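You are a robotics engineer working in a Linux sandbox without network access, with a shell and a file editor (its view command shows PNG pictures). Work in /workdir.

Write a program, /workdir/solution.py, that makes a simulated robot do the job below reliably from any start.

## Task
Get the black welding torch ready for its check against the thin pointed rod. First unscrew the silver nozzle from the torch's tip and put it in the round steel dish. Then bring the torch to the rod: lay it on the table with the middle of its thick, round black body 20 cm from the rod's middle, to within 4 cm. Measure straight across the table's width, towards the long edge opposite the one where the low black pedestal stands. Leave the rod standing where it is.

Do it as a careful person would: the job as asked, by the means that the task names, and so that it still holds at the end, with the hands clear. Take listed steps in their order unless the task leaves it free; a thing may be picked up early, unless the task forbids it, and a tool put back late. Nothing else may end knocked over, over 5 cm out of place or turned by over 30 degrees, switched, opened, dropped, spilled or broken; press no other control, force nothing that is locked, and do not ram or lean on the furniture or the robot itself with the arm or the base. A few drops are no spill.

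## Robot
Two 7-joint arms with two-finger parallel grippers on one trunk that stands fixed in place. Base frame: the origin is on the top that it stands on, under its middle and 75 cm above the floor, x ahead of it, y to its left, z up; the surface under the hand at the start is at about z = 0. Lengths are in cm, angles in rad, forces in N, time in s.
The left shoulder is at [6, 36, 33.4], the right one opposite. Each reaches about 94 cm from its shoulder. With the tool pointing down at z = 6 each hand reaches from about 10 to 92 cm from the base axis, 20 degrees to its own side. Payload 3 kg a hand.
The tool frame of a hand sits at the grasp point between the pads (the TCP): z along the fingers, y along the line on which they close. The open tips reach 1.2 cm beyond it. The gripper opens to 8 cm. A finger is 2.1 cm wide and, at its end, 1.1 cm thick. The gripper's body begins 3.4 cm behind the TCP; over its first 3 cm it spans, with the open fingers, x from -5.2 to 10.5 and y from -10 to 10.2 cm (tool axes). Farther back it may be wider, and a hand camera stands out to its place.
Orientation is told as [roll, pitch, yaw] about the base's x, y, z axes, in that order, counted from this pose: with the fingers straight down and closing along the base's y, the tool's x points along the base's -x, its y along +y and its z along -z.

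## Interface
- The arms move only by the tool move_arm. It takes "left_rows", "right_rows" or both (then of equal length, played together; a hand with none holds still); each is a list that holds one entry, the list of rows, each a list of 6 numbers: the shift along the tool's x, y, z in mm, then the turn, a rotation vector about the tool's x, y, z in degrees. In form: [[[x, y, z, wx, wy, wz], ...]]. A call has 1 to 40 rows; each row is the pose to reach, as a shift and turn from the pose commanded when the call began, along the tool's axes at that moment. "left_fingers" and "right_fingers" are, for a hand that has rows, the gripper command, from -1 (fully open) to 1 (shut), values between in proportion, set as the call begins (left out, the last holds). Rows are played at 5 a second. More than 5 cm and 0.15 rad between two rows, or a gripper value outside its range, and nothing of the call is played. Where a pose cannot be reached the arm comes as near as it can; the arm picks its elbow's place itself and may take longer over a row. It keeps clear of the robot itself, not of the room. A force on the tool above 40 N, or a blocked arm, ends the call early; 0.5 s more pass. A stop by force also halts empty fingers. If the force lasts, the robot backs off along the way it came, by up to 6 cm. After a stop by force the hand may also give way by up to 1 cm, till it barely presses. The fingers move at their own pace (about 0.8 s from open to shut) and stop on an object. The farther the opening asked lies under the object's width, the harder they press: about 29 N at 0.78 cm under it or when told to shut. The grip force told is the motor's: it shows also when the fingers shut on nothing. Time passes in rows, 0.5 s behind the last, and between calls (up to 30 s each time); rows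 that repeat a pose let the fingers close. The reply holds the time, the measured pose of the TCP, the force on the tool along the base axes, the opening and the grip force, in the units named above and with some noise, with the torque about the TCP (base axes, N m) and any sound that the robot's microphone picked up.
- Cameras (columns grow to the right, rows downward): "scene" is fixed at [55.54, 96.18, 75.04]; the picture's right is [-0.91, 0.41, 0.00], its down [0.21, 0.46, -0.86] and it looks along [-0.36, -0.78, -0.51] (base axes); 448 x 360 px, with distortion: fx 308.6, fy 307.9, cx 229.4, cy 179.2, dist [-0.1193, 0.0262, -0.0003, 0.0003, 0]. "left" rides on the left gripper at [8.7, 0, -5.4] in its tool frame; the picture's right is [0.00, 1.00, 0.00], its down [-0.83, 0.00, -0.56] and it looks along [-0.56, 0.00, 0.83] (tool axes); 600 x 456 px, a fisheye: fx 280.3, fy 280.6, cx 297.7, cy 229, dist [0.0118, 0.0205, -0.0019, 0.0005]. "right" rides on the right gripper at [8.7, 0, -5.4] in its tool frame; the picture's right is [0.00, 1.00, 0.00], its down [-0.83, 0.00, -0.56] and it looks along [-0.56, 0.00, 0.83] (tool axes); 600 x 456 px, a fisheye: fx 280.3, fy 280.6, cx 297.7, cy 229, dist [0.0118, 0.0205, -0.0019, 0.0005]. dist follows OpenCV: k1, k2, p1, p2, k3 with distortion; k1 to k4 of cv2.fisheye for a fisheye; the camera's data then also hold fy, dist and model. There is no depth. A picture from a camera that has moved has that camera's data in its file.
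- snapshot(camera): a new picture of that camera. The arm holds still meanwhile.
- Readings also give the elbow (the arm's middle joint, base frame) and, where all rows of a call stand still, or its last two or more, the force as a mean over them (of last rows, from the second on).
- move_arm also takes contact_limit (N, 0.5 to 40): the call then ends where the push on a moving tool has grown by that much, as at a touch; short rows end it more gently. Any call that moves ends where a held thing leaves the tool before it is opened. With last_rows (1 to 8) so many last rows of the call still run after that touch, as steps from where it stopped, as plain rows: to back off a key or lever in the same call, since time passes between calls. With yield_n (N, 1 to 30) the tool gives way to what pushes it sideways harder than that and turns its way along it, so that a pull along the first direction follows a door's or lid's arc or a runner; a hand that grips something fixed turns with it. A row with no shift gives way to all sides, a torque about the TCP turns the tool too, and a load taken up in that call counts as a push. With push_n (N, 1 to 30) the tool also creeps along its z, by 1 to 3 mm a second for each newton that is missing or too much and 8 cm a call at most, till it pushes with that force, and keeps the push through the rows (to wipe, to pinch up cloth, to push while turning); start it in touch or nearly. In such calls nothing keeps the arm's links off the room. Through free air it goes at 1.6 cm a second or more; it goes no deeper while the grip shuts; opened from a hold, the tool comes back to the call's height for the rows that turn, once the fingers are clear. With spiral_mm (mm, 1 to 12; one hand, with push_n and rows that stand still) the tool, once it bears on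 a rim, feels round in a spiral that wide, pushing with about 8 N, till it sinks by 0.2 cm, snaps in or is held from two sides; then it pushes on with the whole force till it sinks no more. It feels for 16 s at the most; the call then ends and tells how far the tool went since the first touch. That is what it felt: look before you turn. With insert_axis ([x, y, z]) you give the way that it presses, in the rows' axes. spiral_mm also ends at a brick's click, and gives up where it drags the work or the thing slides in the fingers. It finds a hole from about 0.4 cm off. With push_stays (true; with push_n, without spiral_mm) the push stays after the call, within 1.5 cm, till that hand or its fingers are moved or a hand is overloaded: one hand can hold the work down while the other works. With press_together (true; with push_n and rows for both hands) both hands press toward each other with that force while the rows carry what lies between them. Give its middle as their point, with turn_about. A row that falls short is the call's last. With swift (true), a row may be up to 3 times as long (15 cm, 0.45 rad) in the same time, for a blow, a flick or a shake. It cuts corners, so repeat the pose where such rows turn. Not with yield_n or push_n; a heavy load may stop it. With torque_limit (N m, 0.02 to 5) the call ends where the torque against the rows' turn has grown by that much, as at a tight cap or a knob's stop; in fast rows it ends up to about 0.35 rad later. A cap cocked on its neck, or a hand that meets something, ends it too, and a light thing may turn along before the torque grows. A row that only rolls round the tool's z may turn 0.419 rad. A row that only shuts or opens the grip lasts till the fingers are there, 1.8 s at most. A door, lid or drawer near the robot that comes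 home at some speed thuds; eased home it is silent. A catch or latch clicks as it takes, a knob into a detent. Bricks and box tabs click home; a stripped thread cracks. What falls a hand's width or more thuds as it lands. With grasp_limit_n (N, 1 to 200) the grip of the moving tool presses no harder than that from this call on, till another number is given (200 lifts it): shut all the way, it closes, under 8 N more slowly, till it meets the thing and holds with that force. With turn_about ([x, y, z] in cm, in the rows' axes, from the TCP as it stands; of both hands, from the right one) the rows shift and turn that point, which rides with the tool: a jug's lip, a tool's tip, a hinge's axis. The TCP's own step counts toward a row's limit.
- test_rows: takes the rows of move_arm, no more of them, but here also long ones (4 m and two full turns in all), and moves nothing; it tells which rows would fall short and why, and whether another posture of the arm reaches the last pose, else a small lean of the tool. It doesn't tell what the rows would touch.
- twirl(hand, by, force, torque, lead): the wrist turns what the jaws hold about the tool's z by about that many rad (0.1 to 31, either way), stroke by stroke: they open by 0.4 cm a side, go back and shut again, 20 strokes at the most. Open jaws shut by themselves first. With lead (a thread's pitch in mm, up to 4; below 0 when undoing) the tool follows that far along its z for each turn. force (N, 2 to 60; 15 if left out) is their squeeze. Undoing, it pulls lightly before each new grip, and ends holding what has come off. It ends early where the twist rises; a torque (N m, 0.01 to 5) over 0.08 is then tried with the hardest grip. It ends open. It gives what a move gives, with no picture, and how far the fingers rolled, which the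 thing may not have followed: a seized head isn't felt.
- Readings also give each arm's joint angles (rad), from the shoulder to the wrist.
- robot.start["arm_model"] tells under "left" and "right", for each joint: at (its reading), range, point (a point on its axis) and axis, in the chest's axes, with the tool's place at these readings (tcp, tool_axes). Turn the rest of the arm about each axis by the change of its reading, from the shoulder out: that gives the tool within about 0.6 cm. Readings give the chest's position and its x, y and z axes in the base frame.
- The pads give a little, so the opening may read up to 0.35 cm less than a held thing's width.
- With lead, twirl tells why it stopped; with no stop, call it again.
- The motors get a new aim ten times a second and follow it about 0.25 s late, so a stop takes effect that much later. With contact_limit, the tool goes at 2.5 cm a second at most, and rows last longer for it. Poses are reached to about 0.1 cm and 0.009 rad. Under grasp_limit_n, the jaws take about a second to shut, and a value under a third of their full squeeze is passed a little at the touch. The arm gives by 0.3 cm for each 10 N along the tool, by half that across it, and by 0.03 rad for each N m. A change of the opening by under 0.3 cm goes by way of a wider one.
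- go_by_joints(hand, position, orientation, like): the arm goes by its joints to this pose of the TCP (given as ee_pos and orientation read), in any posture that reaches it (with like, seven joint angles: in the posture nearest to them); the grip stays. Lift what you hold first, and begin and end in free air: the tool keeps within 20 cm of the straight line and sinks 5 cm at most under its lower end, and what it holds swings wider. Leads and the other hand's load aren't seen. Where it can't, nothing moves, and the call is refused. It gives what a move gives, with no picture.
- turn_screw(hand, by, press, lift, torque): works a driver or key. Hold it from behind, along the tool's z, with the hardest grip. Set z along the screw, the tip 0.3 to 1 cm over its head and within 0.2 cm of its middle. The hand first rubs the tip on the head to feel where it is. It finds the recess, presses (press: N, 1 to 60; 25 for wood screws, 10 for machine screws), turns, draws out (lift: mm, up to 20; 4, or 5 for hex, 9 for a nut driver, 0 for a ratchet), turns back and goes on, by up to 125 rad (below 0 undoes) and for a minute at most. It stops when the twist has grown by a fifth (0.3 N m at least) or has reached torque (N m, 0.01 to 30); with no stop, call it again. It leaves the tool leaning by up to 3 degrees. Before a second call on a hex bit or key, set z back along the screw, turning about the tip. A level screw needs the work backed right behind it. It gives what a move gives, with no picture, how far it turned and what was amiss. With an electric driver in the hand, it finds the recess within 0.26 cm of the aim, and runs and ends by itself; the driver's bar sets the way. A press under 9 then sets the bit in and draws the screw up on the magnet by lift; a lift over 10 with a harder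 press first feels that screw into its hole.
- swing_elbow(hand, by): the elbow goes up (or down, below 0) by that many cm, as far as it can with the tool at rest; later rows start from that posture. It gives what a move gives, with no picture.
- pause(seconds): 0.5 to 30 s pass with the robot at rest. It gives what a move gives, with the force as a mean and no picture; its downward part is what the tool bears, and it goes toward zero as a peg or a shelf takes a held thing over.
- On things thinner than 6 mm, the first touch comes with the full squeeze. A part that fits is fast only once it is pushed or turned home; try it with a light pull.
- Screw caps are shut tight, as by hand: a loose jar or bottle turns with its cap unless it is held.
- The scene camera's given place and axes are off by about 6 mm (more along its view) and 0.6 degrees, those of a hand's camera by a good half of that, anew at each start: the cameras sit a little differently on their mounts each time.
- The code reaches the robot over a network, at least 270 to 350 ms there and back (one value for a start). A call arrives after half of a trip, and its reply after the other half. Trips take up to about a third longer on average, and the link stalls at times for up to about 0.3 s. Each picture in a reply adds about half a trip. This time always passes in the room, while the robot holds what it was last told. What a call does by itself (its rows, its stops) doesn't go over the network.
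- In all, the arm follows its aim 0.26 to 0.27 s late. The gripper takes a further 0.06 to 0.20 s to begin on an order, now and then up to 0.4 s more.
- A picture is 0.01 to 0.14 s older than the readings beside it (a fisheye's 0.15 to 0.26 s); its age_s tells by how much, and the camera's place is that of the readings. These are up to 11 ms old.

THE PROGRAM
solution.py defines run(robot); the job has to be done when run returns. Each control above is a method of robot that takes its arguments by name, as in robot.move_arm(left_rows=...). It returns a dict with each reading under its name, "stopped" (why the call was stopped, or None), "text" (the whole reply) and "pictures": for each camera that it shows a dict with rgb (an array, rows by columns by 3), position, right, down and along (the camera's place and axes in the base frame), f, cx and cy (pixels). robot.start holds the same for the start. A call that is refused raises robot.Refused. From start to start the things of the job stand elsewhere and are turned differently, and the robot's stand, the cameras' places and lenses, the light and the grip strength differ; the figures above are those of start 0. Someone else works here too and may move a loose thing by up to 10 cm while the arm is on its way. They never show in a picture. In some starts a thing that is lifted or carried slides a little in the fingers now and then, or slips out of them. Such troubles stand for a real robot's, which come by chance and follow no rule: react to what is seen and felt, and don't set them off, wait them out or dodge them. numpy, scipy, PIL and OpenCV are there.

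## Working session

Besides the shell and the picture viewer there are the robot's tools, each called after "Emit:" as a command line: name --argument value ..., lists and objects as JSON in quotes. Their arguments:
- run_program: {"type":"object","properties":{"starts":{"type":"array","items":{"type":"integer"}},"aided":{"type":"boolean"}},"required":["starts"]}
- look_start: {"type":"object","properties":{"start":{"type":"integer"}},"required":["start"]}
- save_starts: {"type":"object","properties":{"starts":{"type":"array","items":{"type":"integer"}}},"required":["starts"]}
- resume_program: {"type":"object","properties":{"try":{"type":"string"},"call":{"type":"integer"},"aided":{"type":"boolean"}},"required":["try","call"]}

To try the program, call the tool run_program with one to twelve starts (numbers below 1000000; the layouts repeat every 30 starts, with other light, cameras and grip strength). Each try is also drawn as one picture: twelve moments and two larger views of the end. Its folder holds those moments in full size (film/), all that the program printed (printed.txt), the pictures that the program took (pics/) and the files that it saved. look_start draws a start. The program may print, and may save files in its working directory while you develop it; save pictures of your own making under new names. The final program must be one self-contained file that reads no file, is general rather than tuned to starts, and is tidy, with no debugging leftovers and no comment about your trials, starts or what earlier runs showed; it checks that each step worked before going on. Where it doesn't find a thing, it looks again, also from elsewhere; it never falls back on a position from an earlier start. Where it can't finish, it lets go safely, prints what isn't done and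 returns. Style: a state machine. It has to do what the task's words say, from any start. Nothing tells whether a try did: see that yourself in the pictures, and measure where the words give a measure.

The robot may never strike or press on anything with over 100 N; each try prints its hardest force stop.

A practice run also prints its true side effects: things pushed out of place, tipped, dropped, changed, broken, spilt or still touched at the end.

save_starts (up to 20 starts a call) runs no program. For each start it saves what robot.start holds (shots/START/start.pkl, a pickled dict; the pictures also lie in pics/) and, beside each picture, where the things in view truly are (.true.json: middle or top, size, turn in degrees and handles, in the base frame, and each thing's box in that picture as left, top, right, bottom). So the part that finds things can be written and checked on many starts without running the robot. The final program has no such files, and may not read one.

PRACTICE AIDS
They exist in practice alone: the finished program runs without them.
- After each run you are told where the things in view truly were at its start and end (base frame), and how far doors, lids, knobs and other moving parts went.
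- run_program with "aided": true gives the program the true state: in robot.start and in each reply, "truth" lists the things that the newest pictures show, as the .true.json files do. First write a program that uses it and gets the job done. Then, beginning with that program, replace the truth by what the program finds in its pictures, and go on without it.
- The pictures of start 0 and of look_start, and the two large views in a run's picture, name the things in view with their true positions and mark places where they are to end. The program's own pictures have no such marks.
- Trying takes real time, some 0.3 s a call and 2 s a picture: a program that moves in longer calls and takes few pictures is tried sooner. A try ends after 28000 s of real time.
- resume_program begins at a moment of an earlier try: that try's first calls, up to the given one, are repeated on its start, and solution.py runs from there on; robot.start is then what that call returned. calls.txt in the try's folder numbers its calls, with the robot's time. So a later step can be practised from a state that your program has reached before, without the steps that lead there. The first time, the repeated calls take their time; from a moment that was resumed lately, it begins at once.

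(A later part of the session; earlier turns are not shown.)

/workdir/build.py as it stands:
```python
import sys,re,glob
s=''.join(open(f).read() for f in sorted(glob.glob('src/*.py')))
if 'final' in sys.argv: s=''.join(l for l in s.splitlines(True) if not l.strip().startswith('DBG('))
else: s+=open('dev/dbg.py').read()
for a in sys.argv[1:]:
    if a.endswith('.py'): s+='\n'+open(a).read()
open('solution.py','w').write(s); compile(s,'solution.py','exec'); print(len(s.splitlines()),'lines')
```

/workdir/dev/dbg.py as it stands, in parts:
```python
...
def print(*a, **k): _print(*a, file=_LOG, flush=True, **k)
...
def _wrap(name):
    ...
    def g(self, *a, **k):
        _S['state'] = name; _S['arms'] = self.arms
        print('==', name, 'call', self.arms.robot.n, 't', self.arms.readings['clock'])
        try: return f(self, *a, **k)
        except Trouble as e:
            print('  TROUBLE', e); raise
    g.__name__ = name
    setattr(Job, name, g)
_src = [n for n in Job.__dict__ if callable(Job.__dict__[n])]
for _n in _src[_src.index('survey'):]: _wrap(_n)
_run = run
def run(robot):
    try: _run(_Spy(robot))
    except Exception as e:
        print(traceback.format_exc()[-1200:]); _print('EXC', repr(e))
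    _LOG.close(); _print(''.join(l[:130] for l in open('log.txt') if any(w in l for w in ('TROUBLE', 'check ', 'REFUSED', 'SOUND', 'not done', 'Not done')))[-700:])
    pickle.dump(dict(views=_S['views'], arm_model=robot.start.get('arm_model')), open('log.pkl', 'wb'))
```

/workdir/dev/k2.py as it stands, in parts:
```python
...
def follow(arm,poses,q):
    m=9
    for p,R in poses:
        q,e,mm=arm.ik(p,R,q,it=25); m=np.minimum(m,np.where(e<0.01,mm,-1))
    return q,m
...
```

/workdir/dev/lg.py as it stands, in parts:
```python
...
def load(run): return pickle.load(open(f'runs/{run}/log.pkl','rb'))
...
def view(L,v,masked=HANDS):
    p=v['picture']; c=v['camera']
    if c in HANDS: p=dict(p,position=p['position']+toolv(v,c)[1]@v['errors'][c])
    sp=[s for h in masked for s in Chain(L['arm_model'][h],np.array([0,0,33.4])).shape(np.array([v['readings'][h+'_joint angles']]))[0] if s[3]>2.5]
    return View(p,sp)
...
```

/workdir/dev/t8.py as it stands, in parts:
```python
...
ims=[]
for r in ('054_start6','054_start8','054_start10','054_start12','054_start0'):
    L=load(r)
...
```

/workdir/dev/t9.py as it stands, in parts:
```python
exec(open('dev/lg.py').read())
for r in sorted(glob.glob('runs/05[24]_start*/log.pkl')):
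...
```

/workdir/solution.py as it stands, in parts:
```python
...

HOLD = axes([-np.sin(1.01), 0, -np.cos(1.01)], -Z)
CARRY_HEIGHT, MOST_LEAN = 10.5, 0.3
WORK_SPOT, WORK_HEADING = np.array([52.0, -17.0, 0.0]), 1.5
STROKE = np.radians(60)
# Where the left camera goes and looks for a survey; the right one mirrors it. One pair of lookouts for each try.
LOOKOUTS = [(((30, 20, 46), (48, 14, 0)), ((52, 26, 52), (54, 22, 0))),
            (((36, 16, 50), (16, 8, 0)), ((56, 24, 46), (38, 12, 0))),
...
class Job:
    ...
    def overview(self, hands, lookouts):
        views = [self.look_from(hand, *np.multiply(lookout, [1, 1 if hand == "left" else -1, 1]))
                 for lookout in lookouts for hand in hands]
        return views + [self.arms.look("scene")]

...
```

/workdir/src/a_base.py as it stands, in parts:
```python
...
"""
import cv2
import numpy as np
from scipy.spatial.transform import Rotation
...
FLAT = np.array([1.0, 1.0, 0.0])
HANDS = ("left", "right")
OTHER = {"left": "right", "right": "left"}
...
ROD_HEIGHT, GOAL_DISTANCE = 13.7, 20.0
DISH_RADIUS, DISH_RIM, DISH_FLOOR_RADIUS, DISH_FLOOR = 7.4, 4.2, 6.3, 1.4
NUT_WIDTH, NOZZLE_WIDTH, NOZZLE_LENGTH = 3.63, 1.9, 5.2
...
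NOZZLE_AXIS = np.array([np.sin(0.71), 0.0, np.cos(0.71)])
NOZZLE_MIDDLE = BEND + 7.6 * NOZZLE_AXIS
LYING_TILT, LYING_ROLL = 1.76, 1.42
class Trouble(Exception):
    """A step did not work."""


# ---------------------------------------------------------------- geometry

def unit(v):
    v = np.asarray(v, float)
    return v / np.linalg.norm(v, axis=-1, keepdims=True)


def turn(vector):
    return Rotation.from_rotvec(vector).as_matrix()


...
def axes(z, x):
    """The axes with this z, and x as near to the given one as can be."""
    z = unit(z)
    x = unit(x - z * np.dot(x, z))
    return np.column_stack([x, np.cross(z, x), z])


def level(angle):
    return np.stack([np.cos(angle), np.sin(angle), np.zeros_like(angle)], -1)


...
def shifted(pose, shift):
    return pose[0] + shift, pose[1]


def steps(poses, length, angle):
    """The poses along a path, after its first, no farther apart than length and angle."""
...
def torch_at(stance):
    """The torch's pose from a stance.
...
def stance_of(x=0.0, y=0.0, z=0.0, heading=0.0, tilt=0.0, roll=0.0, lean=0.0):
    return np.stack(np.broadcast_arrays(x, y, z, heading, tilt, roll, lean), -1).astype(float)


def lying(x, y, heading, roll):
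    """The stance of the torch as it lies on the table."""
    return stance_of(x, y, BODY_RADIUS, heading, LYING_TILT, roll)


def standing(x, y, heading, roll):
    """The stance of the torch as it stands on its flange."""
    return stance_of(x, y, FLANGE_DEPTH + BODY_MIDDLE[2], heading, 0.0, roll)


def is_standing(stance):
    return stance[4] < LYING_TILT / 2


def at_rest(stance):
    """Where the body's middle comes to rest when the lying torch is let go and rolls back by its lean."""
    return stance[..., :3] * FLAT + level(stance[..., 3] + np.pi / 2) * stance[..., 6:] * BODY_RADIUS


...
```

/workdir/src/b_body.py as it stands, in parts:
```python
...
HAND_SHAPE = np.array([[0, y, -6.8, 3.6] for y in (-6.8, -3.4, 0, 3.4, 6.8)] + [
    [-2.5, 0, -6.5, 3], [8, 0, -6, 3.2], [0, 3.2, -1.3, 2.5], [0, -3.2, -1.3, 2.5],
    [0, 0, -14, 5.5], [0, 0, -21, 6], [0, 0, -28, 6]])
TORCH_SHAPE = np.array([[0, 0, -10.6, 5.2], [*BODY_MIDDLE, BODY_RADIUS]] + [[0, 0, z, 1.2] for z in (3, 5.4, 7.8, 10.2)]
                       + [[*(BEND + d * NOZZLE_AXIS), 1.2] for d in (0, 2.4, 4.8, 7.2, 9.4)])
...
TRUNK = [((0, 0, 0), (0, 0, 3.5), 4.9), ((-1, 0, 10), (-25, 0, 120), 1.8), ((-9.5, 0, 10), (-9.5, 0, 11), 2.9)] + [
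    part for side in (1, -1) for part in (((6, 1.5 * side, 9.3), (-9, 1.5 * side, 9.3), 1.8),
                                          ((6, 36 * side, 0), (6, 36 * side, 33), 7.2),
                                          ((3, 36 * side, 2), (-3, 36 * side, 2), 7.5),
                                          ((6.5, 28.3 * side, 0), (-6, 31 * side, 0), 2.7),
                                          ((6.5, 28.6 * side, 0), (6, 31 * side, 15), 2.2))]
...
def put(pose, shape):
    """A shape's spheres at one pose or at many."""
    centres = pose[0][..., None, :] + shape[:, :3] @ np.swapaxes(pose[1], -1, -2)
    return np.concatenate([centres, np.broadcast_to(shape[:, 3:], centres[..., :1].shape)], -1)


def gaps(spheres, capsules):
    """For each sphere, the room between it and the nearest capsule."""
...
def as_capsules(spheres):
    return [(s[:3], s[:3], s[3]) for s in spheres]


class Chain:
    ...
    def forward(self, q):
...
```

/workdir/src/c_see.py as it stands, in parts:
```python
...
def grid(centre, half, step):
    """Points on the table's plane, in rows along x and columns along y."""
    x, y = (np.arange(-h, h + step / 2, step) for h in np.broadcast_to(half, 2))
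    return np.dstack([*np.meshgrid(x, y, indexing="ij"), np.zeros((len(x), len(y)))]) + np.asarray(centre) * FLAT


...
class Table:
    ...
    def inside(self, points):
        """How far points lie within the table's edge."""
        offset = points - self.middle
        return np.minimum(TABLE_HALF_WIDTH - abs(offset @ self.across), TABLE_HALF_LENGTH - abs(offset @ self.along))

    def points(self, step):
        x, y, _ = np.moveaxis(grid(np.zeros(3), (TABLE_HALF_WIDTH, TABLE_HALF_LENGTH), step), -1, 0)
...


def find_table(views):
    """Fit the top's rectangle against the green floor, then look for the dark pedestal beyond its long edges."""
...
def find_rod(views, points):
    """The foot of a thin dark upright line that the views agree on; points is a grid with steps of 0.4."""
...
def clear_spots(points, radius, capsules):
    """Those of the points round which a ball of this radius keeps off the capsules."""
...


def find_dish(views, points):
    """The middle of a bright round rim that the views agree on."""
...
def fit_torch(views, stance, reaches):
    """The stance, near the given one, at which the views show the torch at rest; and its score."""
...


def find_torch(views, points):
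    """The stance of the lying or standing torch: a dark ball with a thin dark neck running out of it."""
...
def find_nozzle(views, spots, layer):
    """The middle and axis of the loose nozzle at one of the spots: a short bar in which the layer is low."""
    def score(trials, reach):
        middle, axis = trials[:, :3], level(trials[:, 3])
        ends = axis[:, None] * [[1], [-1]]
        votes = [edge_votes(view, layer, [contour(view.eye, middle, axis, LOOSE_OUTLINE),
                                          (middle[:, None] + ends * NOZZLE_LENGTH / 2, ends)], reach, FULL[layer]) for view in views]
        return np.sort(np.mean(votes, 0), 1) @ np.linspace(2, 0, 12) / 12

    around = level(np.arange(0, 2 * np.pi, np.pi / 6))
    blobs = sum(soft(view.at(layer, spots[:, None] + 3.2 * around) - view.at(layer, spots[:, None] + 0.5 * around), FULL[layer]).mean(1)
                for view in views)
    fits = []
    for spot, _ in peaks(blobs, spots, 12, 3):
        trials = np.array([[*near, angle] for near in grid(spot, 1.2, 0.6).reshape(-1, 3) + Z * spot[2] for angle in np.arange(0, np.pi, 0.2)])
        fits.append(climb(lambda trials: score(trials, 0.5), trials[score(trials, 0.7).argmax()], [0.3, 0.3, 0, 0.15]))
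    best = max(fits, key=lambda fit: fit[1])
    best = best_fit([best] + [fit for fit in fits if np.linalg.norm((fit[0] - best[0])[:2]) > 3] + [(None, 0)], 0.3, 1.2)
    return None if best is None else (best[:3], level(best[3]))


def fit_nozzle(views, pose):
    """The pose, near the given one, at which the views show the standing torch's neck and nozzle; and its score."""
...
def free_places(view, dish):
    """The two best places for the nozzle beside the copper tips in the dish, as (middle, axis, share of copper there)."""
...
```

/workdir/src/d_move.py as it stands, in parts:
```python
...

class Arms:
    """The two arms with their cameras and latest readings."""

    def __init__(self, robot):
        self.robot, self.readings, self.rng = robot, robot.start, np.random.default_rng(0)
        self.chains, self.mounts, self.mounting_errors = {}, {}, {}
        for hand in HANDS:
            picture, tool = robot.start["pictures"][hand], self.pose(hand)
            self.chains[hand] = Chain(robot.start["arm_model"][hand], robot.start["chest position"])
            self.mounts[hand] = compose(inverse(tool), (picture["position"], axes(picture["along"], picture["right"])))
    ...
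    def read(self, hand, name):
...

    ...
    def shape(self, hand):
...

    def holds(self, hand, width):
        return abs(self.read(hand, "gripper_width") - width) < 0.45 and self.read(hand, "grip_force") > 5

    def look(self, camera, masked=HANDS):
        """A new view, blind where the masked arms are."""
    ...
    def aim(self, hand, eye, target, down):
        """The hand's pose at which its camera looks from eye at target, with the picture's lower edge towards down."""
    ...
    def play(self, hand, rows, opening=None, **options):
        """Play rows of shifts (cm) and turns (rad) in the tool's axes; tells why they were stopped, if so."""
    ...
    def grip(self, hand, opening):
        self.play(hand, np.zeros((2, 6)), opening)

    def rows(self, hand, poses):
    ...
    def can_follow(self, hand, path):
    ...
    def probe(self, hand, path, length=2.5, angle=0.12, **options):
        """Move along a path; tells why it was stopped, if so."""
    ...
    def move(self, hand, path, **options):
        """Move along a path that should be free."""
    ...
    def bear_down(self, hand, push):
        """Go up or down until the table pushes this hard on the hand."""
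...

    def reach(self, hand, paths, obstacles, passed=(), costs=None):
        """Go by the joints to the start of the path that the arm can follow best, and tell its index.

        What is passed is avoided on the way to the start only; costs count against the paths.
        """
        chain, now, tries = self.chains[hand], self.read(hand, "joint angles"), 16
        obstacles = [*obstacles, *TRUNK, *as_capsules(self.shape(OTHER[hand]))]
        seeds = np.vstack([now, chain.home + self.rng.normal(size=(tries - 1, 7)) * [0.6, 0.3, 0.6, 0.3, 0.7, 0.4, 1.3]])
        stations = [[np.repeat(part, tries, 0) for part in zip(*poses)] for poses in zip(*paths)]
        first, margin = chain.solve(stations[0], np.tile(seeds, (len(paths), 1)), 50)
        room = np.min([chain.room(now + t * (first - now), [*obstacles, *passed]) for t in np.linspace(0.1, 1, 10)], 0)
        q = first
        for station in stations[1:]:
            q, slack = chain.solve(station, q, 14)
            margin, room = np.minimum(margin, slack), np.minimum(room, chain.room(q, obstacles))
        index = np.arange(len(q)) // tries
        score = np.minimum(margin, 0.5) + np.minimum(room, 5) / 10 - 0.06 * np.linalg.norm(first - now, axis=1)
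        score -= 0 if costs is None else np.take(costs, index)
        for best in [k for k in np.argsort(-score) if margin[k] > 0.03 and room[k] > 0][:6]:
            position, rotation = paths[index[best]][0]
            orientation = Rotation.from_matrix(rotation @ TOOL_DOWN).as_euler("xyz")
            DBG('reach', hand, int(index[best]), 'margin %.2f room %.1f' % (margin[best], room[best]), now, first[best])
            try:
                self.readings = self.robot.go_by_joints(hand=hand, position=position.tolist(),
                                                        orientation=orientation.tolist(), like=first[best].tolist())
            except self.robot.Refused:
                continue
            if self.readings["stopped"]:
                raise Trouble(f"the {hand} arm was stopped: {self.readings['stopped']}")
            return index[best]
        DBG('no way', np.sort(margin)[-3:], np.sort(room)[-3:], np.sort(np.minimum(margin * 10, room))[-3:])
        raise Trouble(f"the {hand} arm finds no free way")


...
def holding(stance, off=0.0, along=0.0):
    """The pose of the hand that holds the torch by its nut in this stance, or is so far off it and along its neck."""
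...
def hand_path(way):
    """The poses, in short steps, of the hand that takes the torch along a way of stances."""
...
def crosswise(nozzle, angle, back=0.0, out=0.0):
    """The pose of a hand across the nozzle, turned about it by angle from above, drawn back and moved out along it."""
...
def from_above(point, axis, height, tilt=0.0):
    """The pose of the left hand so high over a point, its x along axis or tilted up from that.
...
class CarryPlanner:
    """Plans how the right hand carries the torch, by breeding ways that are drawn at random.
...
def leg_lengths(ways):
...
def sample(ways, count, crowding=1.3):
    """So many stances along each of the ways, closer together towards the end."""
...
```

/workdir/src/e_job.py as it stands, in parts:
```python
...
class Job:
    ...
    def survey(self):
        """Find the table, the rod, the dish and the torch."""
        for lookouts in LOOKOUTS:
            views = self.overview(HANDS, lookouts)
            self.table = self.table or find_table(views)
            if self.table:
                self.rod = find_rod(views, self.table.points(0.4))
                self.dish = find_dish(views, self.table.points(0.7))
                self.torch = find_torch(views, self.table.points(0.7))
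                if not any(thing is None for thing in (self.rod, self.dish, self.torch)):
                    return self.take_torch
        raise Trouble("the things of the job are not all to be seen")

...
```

```bash
cd /workdir && cat > dev/t10.py <<'E'
exec(open('dev/lg.py').read())
def DBG(*a): pass
rng=np.random.default_rng(1)
for run in ['054_start0','054_start10','054_start12','054_start9','052_start5']:
    L=load(run); vs=[v for v in L['views'] if v['state']=='take_torch']
    t=[l for l in open(f'runs/{run}/log.txt') if 'closer' in l][0]; s=np.array(t[t.index('[')+1:t.index(']')].split(),float)
    s0=lying(s[0],s[1],s[3],LYING_ROLL)
    for v in vs[:2]:
        V=view(L,v,['right']); good,sc=fit_torch([V],s0,(0.6,0.3,0.15)); neg=fit_torch([V],s0*[1,1,1,1,1,-1,1],(0.6,0.3,0.15))[1]
        out=[]
        for d in (1,2,3,5,8):
            for k in range(4):
                p=s0+stance_of(*(d*level(np.array(rng.uniform(0,6.3))))[:2],heading=rng.normal()*0.03*d)
                f,c=fit_torch([V],p,(0.6,0.3,0.15)); e=np.linalg.norm(holding(f)[0]-holding(good)[0])
                if e>0.4: out.append((round(c,2),round(e,1)))
        print(run,'good %.2f neg %.2f'%(sc,neg),(good-s0)[[0,1,3]],'bad',[(float(a),float(b)) for a,b in sorted(out)[::-1][:4]],len(out))
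E
python3 dev/t10.py; cat dev/t9.py
```

```text
054_start0 good 0.65 neg 0.53 [ 0.03  0.   -0.  ] bad [(0.36000001430511475, 2.4), (0.33000001311302185, 3.9), (0.25, 6.2), (0.15000000596046448, 6.0)] 10
054_start0 good 0.57 neg 0.57 [-0.01 -0.01 -0.  ] bad [(0.3400000035762787, 3.0), (0.3400000035762787, 3.0), (0.3400000035762787, 2.9), (0.33000001311302185, 2.5)] 12
054_start10 good 0.70 neg 0.58 [-0.01 -0.06 -0.  ] bad [(0.3799999952316284, 2.4), (0.3799999952316284, 2.4), (0.3499999940395355, 3.9), (0.20999999344348907, 4.2)] 10
054_start10 good 0.53 neg 0.53 [ 0.01  0.01 -0.01] bad [(0.33000001311302185, 2.4), (0.33000001311302185, 2.4), (0.28999999165534973, 3.3), (0.23000000417232513, 3.7)] 10
054_start12 good 0.59 neg 0.48 [ 0.02 -0.01  0.  ] bad [(0.36000001430511475, 2.4), (0.30000001192092896, 3.6), (0.30000001192092896, 3.6), (0.25, 2.0)] 12
054_start12 good 0.50 neg 0.50 [-0.   -0.01  0.  ] bad [(0.3199999928474426, 2.3), (0.3199999928474426, 2.3), (0.23000000417232513, 2.7), (0.1899999976158142, 5.2)] 9
054_start9 good 0.67 neg 0.54 [0.07 0.03 0.  ] bad [(0.3199999928474426, 4.0), (0.23999999463558197, 2.1), (0.20999999344348907, 5.9), (0.11999999731779099, 4.0)] 10
054_start9 good 0.55 neg 0.55 [-0.04 -0.02  0.01] bad [(0.3199999928474426, 2.3), (0.3199999928474426, 2.3), (0.3199999928474426, 2.3), (0.27000001072883606, 8.4)] 11
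052_start5 good 0.60 neg 0.49 [-0.01  0.07  0.01] bad [(0.3700000047683716, 2.3), (0.33000001311302185, 3.5), (0.3199999928474426, 2.9), (0.23999999463558197, 5.9)] 9
052_start5 good 0.47 neg 0.47 [ 0.01 -0.06  0.01] bad [(0.3199999928474426, 2.5), (0.3199999928474426, 2.5), (0.3199999928474426, 2.4), (0.3199999928474426, 2.4)] 12
exec(open('dev/lg.py').read())
for r in sorted(glob.glob('runs/05[24]_start*/log.pkl')):
    L=pickle.load(open(r,'rb')); print('\n',r[5:16],end=' ')
    vs=L['views'][:5]; T={t['name']:t for v in vs for t in v['truth']}; V=[view(L,v) for v in vs]
    tb=Table(np.array(T['welding table top']['top']),-level(np.radians(T['welding table top']['yaw']+90))); dish=np.array(T['steel parts dish']['centre'])*FLAT
    t0=time.time(); find_torch(V,tb.points(0.7)); print('%.1f'%(time.time()-t0),end=' ')
    spots=clear_spots(tb.points(0.7)+Z,1,TRUNK+[(dish,dish,DISH_RADIUS+1)]); spots=spots[tb.inside(spots)>1]
    print('\n     table',T['gas nozzle']['centre'],end=''); t0=time.time(); find_nozzle(V,spots,'dull'); print('%.1f'%(time.time()-t0),end=' ')
    vs=[v for v in L['views'] if v['n']>20 and v['camera']=='left' and any(t['name']=='gas nozzle' and t['centre'][2]<3 for t in v['truth'])]
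    spots=grid(dish,5,0.4).reshape(-1,3); spots=spots[np.linalg.norm(spots-dish,axis=1)<5]+Z*2.4
    if vs:
        print('\n     dish',[t['centre'] for t in vs[0]['truth'] if t['name']=='gas nozzle'],end='')
        find_nozzle([view(L,vs[0])],spots,'warm'); find_nozzle([view(L,v) for v in vs[1:3]],spots,'warm')
    print('\n     empty',end=''); find_nozzle(V[:4:2],spots,'warm'); 
    for v in [v for v in L['views'] if v['state']=='place_nozzle'][:1]: find_nozzle([view(L,v)],spots,'warm')
```

```bash
cd /workdir && cp -r src /tmp/src_bak2 && cat > src/e_job.py <<'E'


# ---------------------------------------------------------------- the job

WORK_SPOT, WORK_HEADING = np.array([48.0, -19.0, 0.0]), 1.5
STROKE = np.radians(60)
GOOD_ENOUGH = 3.3
MOST_STEPS, MOST_TROUBLES = 120, 12
# Where the left camera goes and looks for a survey; the right one mirrors it. One pair of lookouts for each try.
LOOKOUTS = [(((30, 20, 46), (48, 14, 0)), ((52, 26, 52), (54, 22, 0))),
            (((36, 16, 50), (16, 8, 0)), ((56, 24, 46), (38, 12, 0))),
            (((34, 34, 44), (40, 30, 0)), ((58, 18, 54), (44, 16, 0)))]
# What is known of the nozzle: it is let go unseen, dropped unseen, or seen lying astray, before it is in the dish or lost.
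ON_TORCH, IN_HAND, LET_GO, DROPPED, ASTRAY, IN_DISH, LOST = range(7)


class Job:
    """The job as a state machine: each state is a method that returns the next one, or raises Trouble."""

    def __init__(self, robot):
        self.arms, self.failures = Arms(robot), (Trouble, robot.Refused)
        self.table = self.rod = self.dish = self.torch = self.nozzle = self.stroke_start = None
        self.nozzle_is, self.guesses = ON_TORCH, iter([ON_TORCH])
        self.strokes, self.torch_laid, self.times_laid = 0, False, 0

    def run(self):
        state, troubles = self.survey, 0
        for _ in range(MOST_STEPS):
            try:
                state = state()
            except self.failures as trouble:
                print(f"Trouble: {trouble}")
                state, troubles = self.recover, troubles + 1
            if state is None or troubles == MOST_TROUBLES:
                break
        if state is not None:
            self.give_up()
        if self.nozzle_is != IN_DISH:
            print("Not done: the nozzle is not seen in the dish.")
        if not self.torch_laid or self.miss() > 4:
            print("Not done: the torch does not lie at its place by the rod.")

    # ------------------------------------------------------------ what is known

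    def things(self):
        """Capsules round the rod and the dish, as far as they are known."""
        rod = [] if self.rod is None else [(self.rod, self.rod + Z * ROD_HEIGHT, 2.0)]
        return rod + ([] if self.dish is None else [(self.dish + p, self.dish + p, 4.0) for p in
                                                    level(np.arange(8) * np.pi / 4) * (DISH_RADIUS - 3) + Z])

    def round_nozzle(self, radius):
        """A capsule round the nozzle, if it lies astray."""
        return [(self.nozzle[0], self.nozzle[0], radius)] if self.nozzle_is == ASTRAY else []

    def torch_shape(self):
        return [] if self.torch is None else as_capsules(put(torch_at(self.torch), TORCH_SHAPE))

    def goal(self):
        return self.rod + GOAL_DISTANCE * self.table.across

    def miss(self):
        """How far the middle of the torch's body lies from its goal."""
        return np.linalg.norm(at_rest(self.torch) - self.goal())

    def free_spot(self, near, radius, capsules):
        """The place on the table, as near to the given one as can be, with this much room round it."""
        spots = clear_spots(self.table.points(1.0), radius, self.things() + TRUNK + capsules)
        spots = spots[self.table.inside(spots) > radius]
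        return spots[np.linalg.norm(spots - near, axis=1).argmin()]

    # ------------------------------------------------------------ looking

    def look_from(self, hand, eye, target):
        """A view by the hand's camera from eye or above it, turned as the arm can best; else from where it is."""
        choices = [(angle, rise) for angle in np.linspace(-2.4, 2.4, 7) for rise in (0, 8)]
        paths = [[self.arms.aim(hand, eye + Z * rise, target, level(angle))] for angle, rise in choices]
        with suppress(NoWay):
            self.arms.reach(hand, paths, self.things() + self.torch_shape(),
                            costs=[0.2 * abs(angle) + rise / 20 for angle, rise in choices])
        return self.arms.look(hand)

    def overview(self, hands, lookouts):
        views = [self.look_from(hand, *np.multiply(lookout, [1, 1 if hand == "left" else -1, 1]))
                 for lookout in lookouts for hand in hands]
        return views + [self.arms.look("scene", also=self.torch_shape() if len(hands) == 1 else ())]

    def seek_nozzle(self, views):
        """Look for the loose nozzle in the dish and on the table; tells whether it is seen."""
        spots = grid(self.dish, 5, 0.4).reshape(-1, 3)
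        in_dish = find_nozzle(views, spots[np.linalg.norm(spots - self.dish, axis=1) < 5] + Z * (DISH_FLOOR + 1), "warm")
        if in_dish and self.nozzle_is == LET_GO:
            self.nozzle_is = IN_DISH
            return True
        spots = clear_spots(self.table.points(0.7) + Z, 1, TRUNK + self.torch_shape() + [(self.dish, self.dish, DISH_RADIUS - 1)])
        found = find_nozzle(views, spots[self.table.inside(spots) > 0.5], "dull") or in_dish
        if found:
            self.nozzle, self.nozzle_is = found, ASTRAY
        return bool(found)

    def sight_torch(self, stances):
        """Look at the torch with the right camera, and take the best fit round these stances."""
        views = [self.arms.look("right", masked=["right"])]
        stance, score = max((fit_torch(views, stance + stance_of(*level(stance[3]) * shift), (0.6, 0.3, 0.15))
                             for stance in stances for shift in (-2.4, 0, 2.4)), key=lambda fit: fit[1])
        DBG('sight', stance, score, 'moved', stance[:4] - stances[0][:4])
        if score < 0.37:
            raise Trouble("the torch is not where it should be")
        self.torch = stance
        return views

    # ------------------------------------------------------------ handling

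    def carry(self, goal, cost):
        """Carry the torch to a stance near the goal and lower it until it touches; tells how early it touched."""
        arms = self.arms
        ways = CarryPlanner(arms, self.table, self.things() + self.round_nozzle(3), self.torch, cost).ways(goal)
        way = next((way for way in ways if arms.can_follow("right", [holding(s) for s in sample(way, 38)])), None)
        if way is None:
            raise NoWay("there is no free way for the torch")
        arms.move("right", hand_path(way[:2]), length=0.6, contact_limit=25)
        DBG('lifted', arms.read("right", "force"), arms.read("right", "moment") @ arms.pose("right")[1], arms.read("right", "gripper_width"))
        try:
            arms.move("right", hand_path(way[1:5]))
            DBG('carried', arms.read("right", "force"), arms.read("right", "moment") @ arms.pose("right")[1], arms.read("right", "gripper_width"))
            early = self.lower_torch(holding(way[-1]))
        except Trouble:
            self.turn_back(way)
            raise
        self.torch = way[-1]
        return early

    def lower_torch(self, end):
        """Lower the torch until it touches; tells how far above its end pose the hand then is."""
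        for limit in (7, 10):
            self.arms.probe("right", [shifted(end, Z), shifted(end, -2.5 * Z)], length=0.3, contact_limit=limit)
            early = self.arms.pose("right")[0][2] - end[0][2]
            DBG('touched', self.arms.pose("right")[0] - end[0], self.arms.read("right", "force"), self.arms.read("right", "gripper_width"))
            if not self.arms.grips("right"):
                raise Trouble("the torch has slipped out of the hand")
            if early < 2:
                return early
        raise Trouble("the torch does not get down to the table")

    def turn_back(self, way):
        """After a broken-off carry, take the torch back over its start, or note where it fell."""
        stances = sample(way[1:], int(leg_lengths(way).sum() / 1.8), 1)
        misses = np.array(self.arms.rows("right", [holding(stance) for stance in stances]))
        reached = np.linalg.norm(misses * np.repeat([1, 18], 3), axis=1).argmin()
        if self.arms.grips("right"):
            self.arms.move("right", [holding(stance) for stance in (*stances[:reached][::-1], way[1])])
        else:
            x, y, _, heading, _, roll, _ = stances[reached]
            self.torch = (standing if is_standing(stances[reached]) else lying)(x, y, heading, roll)

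    def feel_nozzle(self, angle, cocking=0.0):
        """Shut the left hand on the nozzle at this angle about it."""
        arms = self.arms
        middle, rotation = crosswise(self.nozzle, angle)
        arms.grip("left", 4.2)
        arms.move("left", [(middle, rotation @ turn(Z * cocking))], angle=0.14)
        arms.grip("left", 0)
        if not arms.holds("left", NOZZLE_WIDTH):
            if self.strokes and arms.read("left", "gripper_width") < NOZZLE_WIDTH:
                self.nozzle_is = DROPPED
            raise Trouble("the left hand does not feel the nozzle")
        if not cocking:
            self.centre_on_nozzle()

    def centre_on_nozzle(self):
        """The nozzle lies to the side to which it pulls the shut hand."""
        sideways = self.arms.pose("left")[1][:, 1]
        pull = self.arms.read("left", "force") @ sideways
        DBG('  pull %.1f' % pull, self.arms.read("left", "moment") @ self.arms.pose("left")[1], self.arms.read("left", "gripper_width"))
        self.nozzle = self.nozzle[0] + sideways * np.clip(pull / 22, -0.4, 0.4), self.nozzle[1]

    def stroke(self, rows, cocking=0.0, **options):
        """Take the nozzle and turn it open by one stroke; tells why that was stopped, if so."""
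        self.feel_nozzle(self.stroke_start, cocking)
        axis = self.nozzle[1] @ self.arms.pose("left")[1]
        return self.arms.play("left", [[0, 0, 0, *axis * STROKE * (k + 1) / rows] for k in range(rows)], **options)

    def follows_pull(self):
        """Whether the nozzle in the left hand follows a light pull along its axis."""
        before = self.arms.pose("left")[0]
        self.arms.play("left", [[0.2 * k, 0, 0, 0, 0, 0] for k in range(1, 8)], contact_limit=4)
        DBG('  drawn', (self.arms.pose("left")[0] - before) @ self.nozzle[1], self.arms.read("left", "force") @ self.arms.pose("left")[1])
        return (self.arms.pose("left")[0] - before) @ self.nozzle[1] > 0.7

    def mind_nozzle(self):
        if not self.arms.holds("left", NOZZLE_WIDTH):
            raise Trouble("the nozzle is not in the hand")

    def let_go(self, hand):
        """Lower a load that hangs in the hand onto the table, open the hand and draw it away."""
        arms = self.arms
        if arms.grips(hand) and hand == "right" and arms.read(hand, "force")[2] < -6:
            position, rotation = arms.pose(hand)
            arms.probe(hand, [(position * FLAT + 2 * Z, rotation)], length=0.4, contact_limit=7)
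            arms.bear_down(hand, -1)
        if arms.read(hand, "grip_force") > 5:
            arms.grip(hand, min(8, arms.read(hand, "gripper_width") + 2.4))
        arms.back_off(hand, self.things() + self.torch_shape())

    # ------------------------------------------------------------ states

    def survey(self):
        """Find the table and the things of the job, from one pair of lookouts after the other."""
        held, all_seen = self.arms.grips("right"), False
        for lookouts in LOOKOUTS:
            views = self.overview(["left"] if held else HANDS, lookouts)
            self.table = self.table or find_table(views)
            if self.table is None:
                continue
            spots = self.table.points(0.7)
            found = find_rod(views, self.table.points(0.4)), find_dish(views, spots), self.torch if held else find_torch(views, spots)
            if any(thing is None for thing in found):
                continue
            (self.rod, self.dish, self.torch), all_seen = found, True
            if self.nozzle_is not in (LET_GO, DROPPED, ASTRAY) or self.seek_nozzle(views):
                return self.go_on
        if not all_seen:
            raise Trouble("the things of the job are not all to be seen")
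        self.nozzle_is = next(self.guesses, LOST) if self.nozzle_is == DROPPED else LOST
        return self.go_on

    def go_on(self):
        """Choose the step that is due."""
        held = self.arms.grips("right")
        if self.nozzle_is == IN_HAND:
            return self.place_nozzle
        if self.nozzle_is == ASTRAY and (held or gaps(put(torch_at(self.torch), TORCH_SHAPE), self.round_nozzle(11)).min() > 0):
            return self.fetch_nozzle
        if self.nozzle_is in (ON_TORCH, ASTRAY):
            return self.stand_torch if held else self.take_torch
        if self.torch_laid and (self.miss() < GOOD_ENOUGH or self.miss() < 4 and self.times_laid > 2):
            return None
        return self.lay_torch if held else self.take_torch

    def take_torch(self):
        """Take the torch by its nut with the right hand: from above if it lies, from either side if it stands."""
        arms, (x, y, _, heading, _, roll, _) = self.arms, self.torch
        upright = is_standing(self.torch)
        choices = [self.torch] + [standing(x, y, heading + 2 * roll, -roll)] * int(upright)
        paths = [[holding(stance, *away) for away in ((20, 7), (9, 0), (0, 0))] for stance in choices]
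        arms.grip("right", 8)
        index = arms.reach("right", paths, self.things(), self.torch_shape(),
                           [0.2 - 0.2 * np.cos(stance[3] - WORK_HEADING) for stance in choices])
        self.sight_torch([choices[index]] if upright else [lying(x, y, heading, side * roll) for side in (1, -1)])
        arms.move("right", [holding(self.torch, 9)])
        self.sight_torch([self.torch])
        self.torch_laid = False
        arms.probe("right", [holding(self.torch, 6), holding(self.torch)], length=0.5, opening=6.5, contact_limit=8)
        DBG('at nut', arms.pose("right")[0] - holding(self.torch)[0], arms.read("right", "force"))
        if np.linalg.norm(arms.pose("right")[0] - holding(self.torch)[0]) > 1:
            raise Trouble("the right hand does not get round the torch's nut")
        arms.grip("right", 0)
        DBG('shut', arms.read("right", "force") @ arms.pose("right")[1], arms.read("right", "gripper_width"), arms.read("right", "grip_force"))
        if not arms.holds("right", NUT_WIDTH):
            raise Trouble("the right hand missed the torch's nut")
        return self.go_on

    def stand_torch(self):
        """Stand the torch on its flange between the arms, and hold it down."""
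        goal = standing(*self.free_spot(WORK_SPOT, 9, self.round_nozzle(13))[:2], WORK_HEADING, self.torch[5])
        early = self.carry(goal, lambda ends: 0.3 * np.linalg.norm((ends - goal)[:, :2], axis=1) + 20 * (1 - np.cos(ends[:, 3] - goal[3])))
        self.arms.bear_down("right", 5)
        if abs(early) > 1 or not self.arms.holds("right", NUT_WIDTH):
            raise Trouble("the torch has slid in the hand")
        return self.meet_nozzle if self.nozzle_is == ON_TORCH else self.survey

    def meet_nozzle(self):
        """Look at the nozzle from two sides with the left camera, and bring the left hand round it."""
        arms, torch = self.arms, torch_at(self.torch)
        nozzle = torch[0] + torch[1] @ NOZZLE_MIDDLE, torch[1] @ NOZZLE_AXIS
        starts = np.radians([-105, 45, -90, 30, -120, 60, -75, 15])
        paths = [[crosswise(nozzle, start + STROKE * turned, back, out) for turned, back, out in
                  ((0, 20, 0), (0, 10, 0), (1, 10, 0), (1, 0, 0), (0, 0, 0), (0.5, 0, 8), (0.2, 12, 6))] for start in starts]
        arms.grip("left", 8)
        index = arms.reach("left", paths, self.things(), self.torch_shape())
        self.stroke_start, views = starts[index], []
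        for pose in paths[index][1:3]:
            arms.move("left", [pose])
            views.append(arms.look("left", masked=["left"]))
        torch, score = fit_nozzle(views, torch)
        self.nozzle = torch[0] + torch[1] @ (NOZZLE_MIDDLE + (0.2 + self.strokes * STROKE_LEAD) * NOZZLE_AXIS), torch[1] @ NOZZLE_AXIS
        DBG('nozzle', self.nozzle[0], self.nozzle[1], 'prior', nozzle[0], nozzle[1], score)
        if score < 0.4:
            raise Trouble("the torch's tip is not seen where it should be")
        arms.move("left", [crosswise(self.nozzle, self.stroke_start + STROKE, 4)])
        arms.move("left", [crosswise(self.nozzle, self.stroke_start + STROKE)], length=0.5, contact_limit=6)
        self.feel_nozzle(self.stroke_start + STROKE)
        return self.unscrew if self.strokes else self.loosen

    def loosen(self):
        """Crack the nozzle's thread with quick strokes, the pads set askew to bite, until it turns lightly."""
        for cocking in (-0.15, -0.15, 0.15, -0.2, -0.1, 0.2, -0.15, -0.2, 0.12, -0.15):
            if not self.stroke(12, torque_limit=0.1):
                return self.unscrew
            self.stroke(3, cocking, swift=True)
        raise Trouble("the nozzle does not come loose")

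    def unscrew(self):
        """Turn the nozzle stroke by stroke until it follows a light pull, and draw it off."""
        while not (self.strokes > 6 and self.follows_pull()):
            if self.strokes == MOST_STROKES:
                self.strokes = 0
                raise Trouble("the nozzle does not come off")
            self.stroke(8)
            self.centre_on_nozzle()
            self.nozzle, self.strokes = (self.nozzle[0] + STROKE_LEAD * self.nozzle[1], self.nozzle[1]), self.strokes + 1
        DBG('off after', self.strokes)
        self.nozzle_is = IN_HAND
        self.arms.move("left", [crosswise(self.nozzle, self.stroke_start + STROKE / 2, out=8)], length=0.5, contact_limit=8)
        self.arms.move("left", [crosswise(self.nozzle, self.stroke_start + STROKE / 5, back=12, out=6)])
        return self.place_nozzle

    def place_nozzle(self):
        """Lay the nozzle on the free part of the dish's floor."""
        arms = self.arms
        self.mind_nozzle()
        arms.reach("left", [[from_above(self.dish, axis, 24)] for axis in level(np.arange(8) * np.pi / 4)],
                   self.things() + self.torch_shape())
        self.mind_nozzle()
        view = arms.look("left")
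        self.dish = self.sight_dish(view, 14)
        choices = [(middle + Z * (3.5 + 0.9 * tilt), axis * side, tilt, copper) for middle, axis, copper in free_places(view, self.dish)
                   for side in (1, -1) for tilt in (0, 0.3, 0.55)]
        paths = [[from_above(point, axis, height, tilt) for height in (19, 12, 8, 4, 2, 0)] for point, axis, tilt, _ in choices]
        path = paths[arms.reach("left", paths, self.things()[:1] + self.torch_shape(),
                                costs=[0.3 * tilt + 2 * copper for _, _, tilt, copper in choices])]
        arms.move("left", path[1:3])
        if np.linalg.norm(self.sight_dish(arms.look("left"), 4) - self.dish) > 1.2:
            raise Trouble("the dish has been moved")
        arms.probe("left", path[3:], length=0.4, contact_limit=4)
        DBG('in dish', arms.pose("left")[0] - path[-1][0], arms.read("left", "force"))
        self.mind_nozzle()
        if np.linalg.norm(arms.pose("left")[0] - path[-1][0]) > 1.5:
            raise Trouble("the nozzle does not get down into the dish")
        arms.grip("left", NOZZLE_WIDTH + 0.7)
        self.nozzle_is = LET_GO
        arms.move("left", path[4:2:-1], length=1)
        arms.move("left", path[2::-1], opening=8)
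        return self.survey

    def fetch_nozzle(self):
        """Pick up the stray nozzle from above with the left hand."""
        arms, (middle, axis) = self.arms, self.nozzle
        self.nozzle_is, in_dish = LET_GO, middle[2] > DISH_FLOOR
        obstacles = self.things()[:1 if in_dish else None] + self.torch_shape()
        choices = [(side, tilt) for side in (1, -1) for tilt in (0, 0.3, 0.55)]

        def path(side, tilt):
            return [from_above(middle + Z * (0.5 + 0.6 * tilt), axis * side, height, tilt) for height in (19, 12, 8, 4, 2, 0)]

        arms.grip("left", 8)
        side, tilt = choices[arms.reach("left", [path(*choice) for choice in choices], obstacles, costs=[0.6 * tilt for _, tilt in choices])]
        views = [arms.look("left", masked=["left"])]
        arms.move("left", path(side, tilt)[1:3])
        views.append(arms.look("left", masked=["left"]))
        found = find_nozzle(views, grid(middle, 3, 0.4).reshape(-1, 3) + Z * middle[2], "warm" if in_dish else "dull")
        if found is None:
            raise Trouble("the nozzle is not where it was seen")
        middle, axis = found[0], found[1] * np.sign(found[1] @ axis)
        arms.move("left", path(side, tilt)[2:4], opening=NOZZLE_WIDTH + (1.2 if in_dish else 2.2))
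        arms.probe("left", path(side, tilt)[4:], length=0.4, contact_limit=4)
        DBG('at nozzle', arms.pose("left")[0] - path(side, tilt)[-1][0], arms.read("left", "force"))
        arms.grip("left", 0)
        self.mind_nozzle()
        self.nozzle_is = IN_HAND
        arms.move("left", path(side, tilt)[4::-1], length=1.5)
        return self.place_nozzle

    def lay_torch(self):
        """Lay the torch down at its distance from the rod."""
        arms, goal = self.arms, self.goal()
        self.carry(lying(*goal[:2], 0, self.torch[5]), lambda ends: np.polyval([0.03, 0.3, 0], ((at_rest(ends) - goal) ** 2).sum(1)))
        arms.bear_down("right", -1)
        if not arms.grips("right"):
            raise Trouble("the torch has slipped out of the hand")
        arms.grip("right", 7)
        self.torch = lying(*at_rest(self.torch)[:2], self.torch[3], self.torch[5])
        self.torch_laid, self.times_laid = True, self.times_laid + 1
        arms.move("right", [shifted(arms.pose("right"), Z * 6)], length=1, contact_limit=8)
        arms.move("right", [holding(self.torch, 16, 5)])
        return self.check

    def check(self):
        """Measure where the torch lies and where the rod stands now."""
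        views = self.sight_torch([self.torch])
        rod = find_rod(views + [self.arms.look("left"), self.arms.look("scene")], self.table.points(0.4))
        DBG('check', self.torch, rod, self.miss())
        return self.go_on if rod is not None and np.linalg.norm(rod - self.rod) < 1 else self.survey

    def recover(self):
        """Free both hands, keeping only the loose nozzle, to look at everything anew."""
        self.arms.wait(1.5)
        if self.nozzle_is == IN_HAND and self.arms.grips("left"):
            self.arms.back_off("left", self.things() + self.torch_shape())
        else:
            self.nozzle_is = DROPPED if self.nozzle_is == IN_HAND else self.nozzle_is
            self.let_go("left")
        self.let_go("right")
        return self.survey

    def give_up(self):
        """Set down what the hands hold, and draw them away."""
        arms = self.arms
        with suppress(*self.failures):
            if self.nozzle_is == IN_HAND and arms.grips("left"):
                spot = self.free_spot(arms.pose("left")[0], 11, self.torch_shape()) + Z * 1.5
                paths = [[from_above(spot, axis, height) for height in (16, 8, 0)] for axis in level(np.arange(8) * np.pi / 4)]
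                arms.probe("left", paths[arms.reach("left", paths, self.things() + self.torch_shape())], length=0.5, contact_limit=4)
        for hand in HANDS:
            with suppress(*self.failures):
                self.let_go(hand)


def run(robot):
    Job(robot).run()
E
python3 - <<'E'
import re
def sub(f,a,b,n=1):
    s=open(f).read(); assert s.count(a)>=1,(f,a); open(f,'w').write(s.replace(a,b,n))
e='src/e_job.py'
sub(e,'STROKE = np.radians(60)\n','STROKE, STROKE_LEAD, MOST_STROKES = np.radians(60), 0.035, 24\n')
sub(e,'''        return views + [self.arms.look("scene", also=self.torch_shape() if len(hands) == 1 else ())]''','''        return views + [self.arms.look("scene")]''')
sub(e,'''    # ------------------------------------------------------------ handling
''','''    def sight_dish(self, view, reach):
        """The dish's middle, so near to where it was seen."""
        dish = find_dish([view], grid(self.dish, reach, 0.7))
        DBG('dish', dish, self.dish)
        if dish is None:
            raise Trouble("the dish is not where it was seen")
        return dish

    # ------------------------------------------------------------ handling
''')
sub(e,'self.sight_dish(arms.look("left"), 4)','self.sight_dish(arms.look("left"), 10)')
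a='src/a_base.py'
sub(a,'import cv2\n','from contextlib import suppress\n\nimport cv2\n')
sub(a,'''    """A step did not work."""
''','''    """A step did not work."""


class NoWay(Trouble):
    """No free way was found, and nothing has moved."""
''')
c='src/c_see.py'
sub(c,"[(None, 0)], 0.3, 1.2)","[(None, 0)], 0.42, 1.2)")
d='src/d_move.py'
sub(d,'''class Arms:
''','''HOLD = axes([-np.sin(1.01), 0, -np.cos(1.01)], -Z)
CARRY_HEIGHT, MOST_LEAN = 10.5, 0.3


class Arms:
''')
sub(d,'''    def holds(self, hand, width):
        return abs(self.read(hand, "gripper_width") - width) < 0.45 and self.read(hand, "grip_force") > 5
''','''    def grips(self, hand):
        """Whether the fingers are shut on anything."""
        return self.read(hand, "gripper_width") > 0.8 and self.read(hand, "grip_force") > 5

    def holds(self, hand, width):
        return self.grips(hand) and abs(self.read(hand, "gripper_width") - width) < 0.45

    def wait(self, seconds):
        self.readings = self.robot.pause(seconds=seconds)
''')
sub(d,'np.zeros((2, 6)), opening','np.zeros((5, 6)), opening')
sub(d,'''    def reach(self''','''    def back_off(self, hand, obstacles):
        """Draw the hand into free air, backwards or upwards, by the way with the most room that it can follow."""
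        start, obstacles = self.pose(hand), [*obstacles, *TRUNK, *as_capsules(self.shape(OTHER[hand]))]
        if start[0][2] > 20 and gaps(put(start, HAND_SHAPE), obstacles).min() > 4:
            return
        outs = [shifted(start, 12 * unit(Z * share - start[1][:, 2] * (1 - share))) for share in (0, 0.5, 1)]
        paths = [[out, shifted(out, Z * max(0, 22 - out[0][2]))] for out in outs]

        def crowding(path):
            return sum(np.exp(-gaps(put(pose, HAND_SHAPE), obstacles).min()) for pose in steps([start, *path], 1, 1))

        DBG('back off', hand, [round(float(crowding(path)), 1) for path in paths])
        for path in sorted(paths, key=crowding):
            if self.can_follow(hand, path) and not self.probe(hand, path, length=0.5, contact_limit=10):
                return

    def reach(self''')
sub(d,'''        room = np.min([chain.room(now + t * (first - now), [*obstacles, *passed]) for t in np.linspace(0.1, 1, 10)], 0)
''','''        shares = np.linspace(0, 1, 11)[:, None, None]
        postures = now + shares * (first - now)
        room = np.min([chain.room(q, [*obstacles, *passed]) for q in postures[1:]], 0)
        track = np.stack([chain.forward(q)[0] for q in postures])
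        detour = (np.maximum(np.linalg.norm(track - track[0] - shares * (track[-1] - track[0]), axis=2).max(0) - 18, 0)
                  + np.maximum(track[[0, -1], :, 2].min(0) - track[..., 2].min(0) - 4, 0))
''')
sub(d,'''- 0.06 * np.linalg.norm(first - now, axis=1)
''','''- 0.06 * np.linalg.norm(first - now, axis=1) - 0.05 * detour
''')
sub(d,'''        for best in [k for k in np.argsort(-score) if margin[k] > 0.03 and room[k] > 0][:6]:
''','''        good = [k for k in np.argsort(-score) if margin[k] > 0.03 and room[k] > 0]
        unlike = [k for n, k in enumerate(good) if all(abs(first[k] - first[other]).max() > 0.3 for other in good[:n])]
        for best in unlike[:10]:
''')
sub(d,'raise Trouble(f"the {hand} arm finds no free way")','raise NoWay(f"the {hand} arm finds no free way")')
g='dev/dbg.py'
sub(g,"for _n in _src[_src.index('survey'):]: _wrap(_n)","for _n in _src[_src.index('survey'):]:\n    if _n != 'go_on': _wrap(_n)")
sub(g,"""        try: return f(self, *a, **k)
        except Trouble as e:
            print('  TROUBLE', e); raise
""","""        return f(self, *a, **k)
""")
sub(g,"('TROUBLE', 'check ', 'REFUSED', 'SOUND', 'not done', 'Not done')","('Trouble:', 'check ', 'SOUND', 'Not done')")
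E
python3 build.py
```

```text
1294 lines
```

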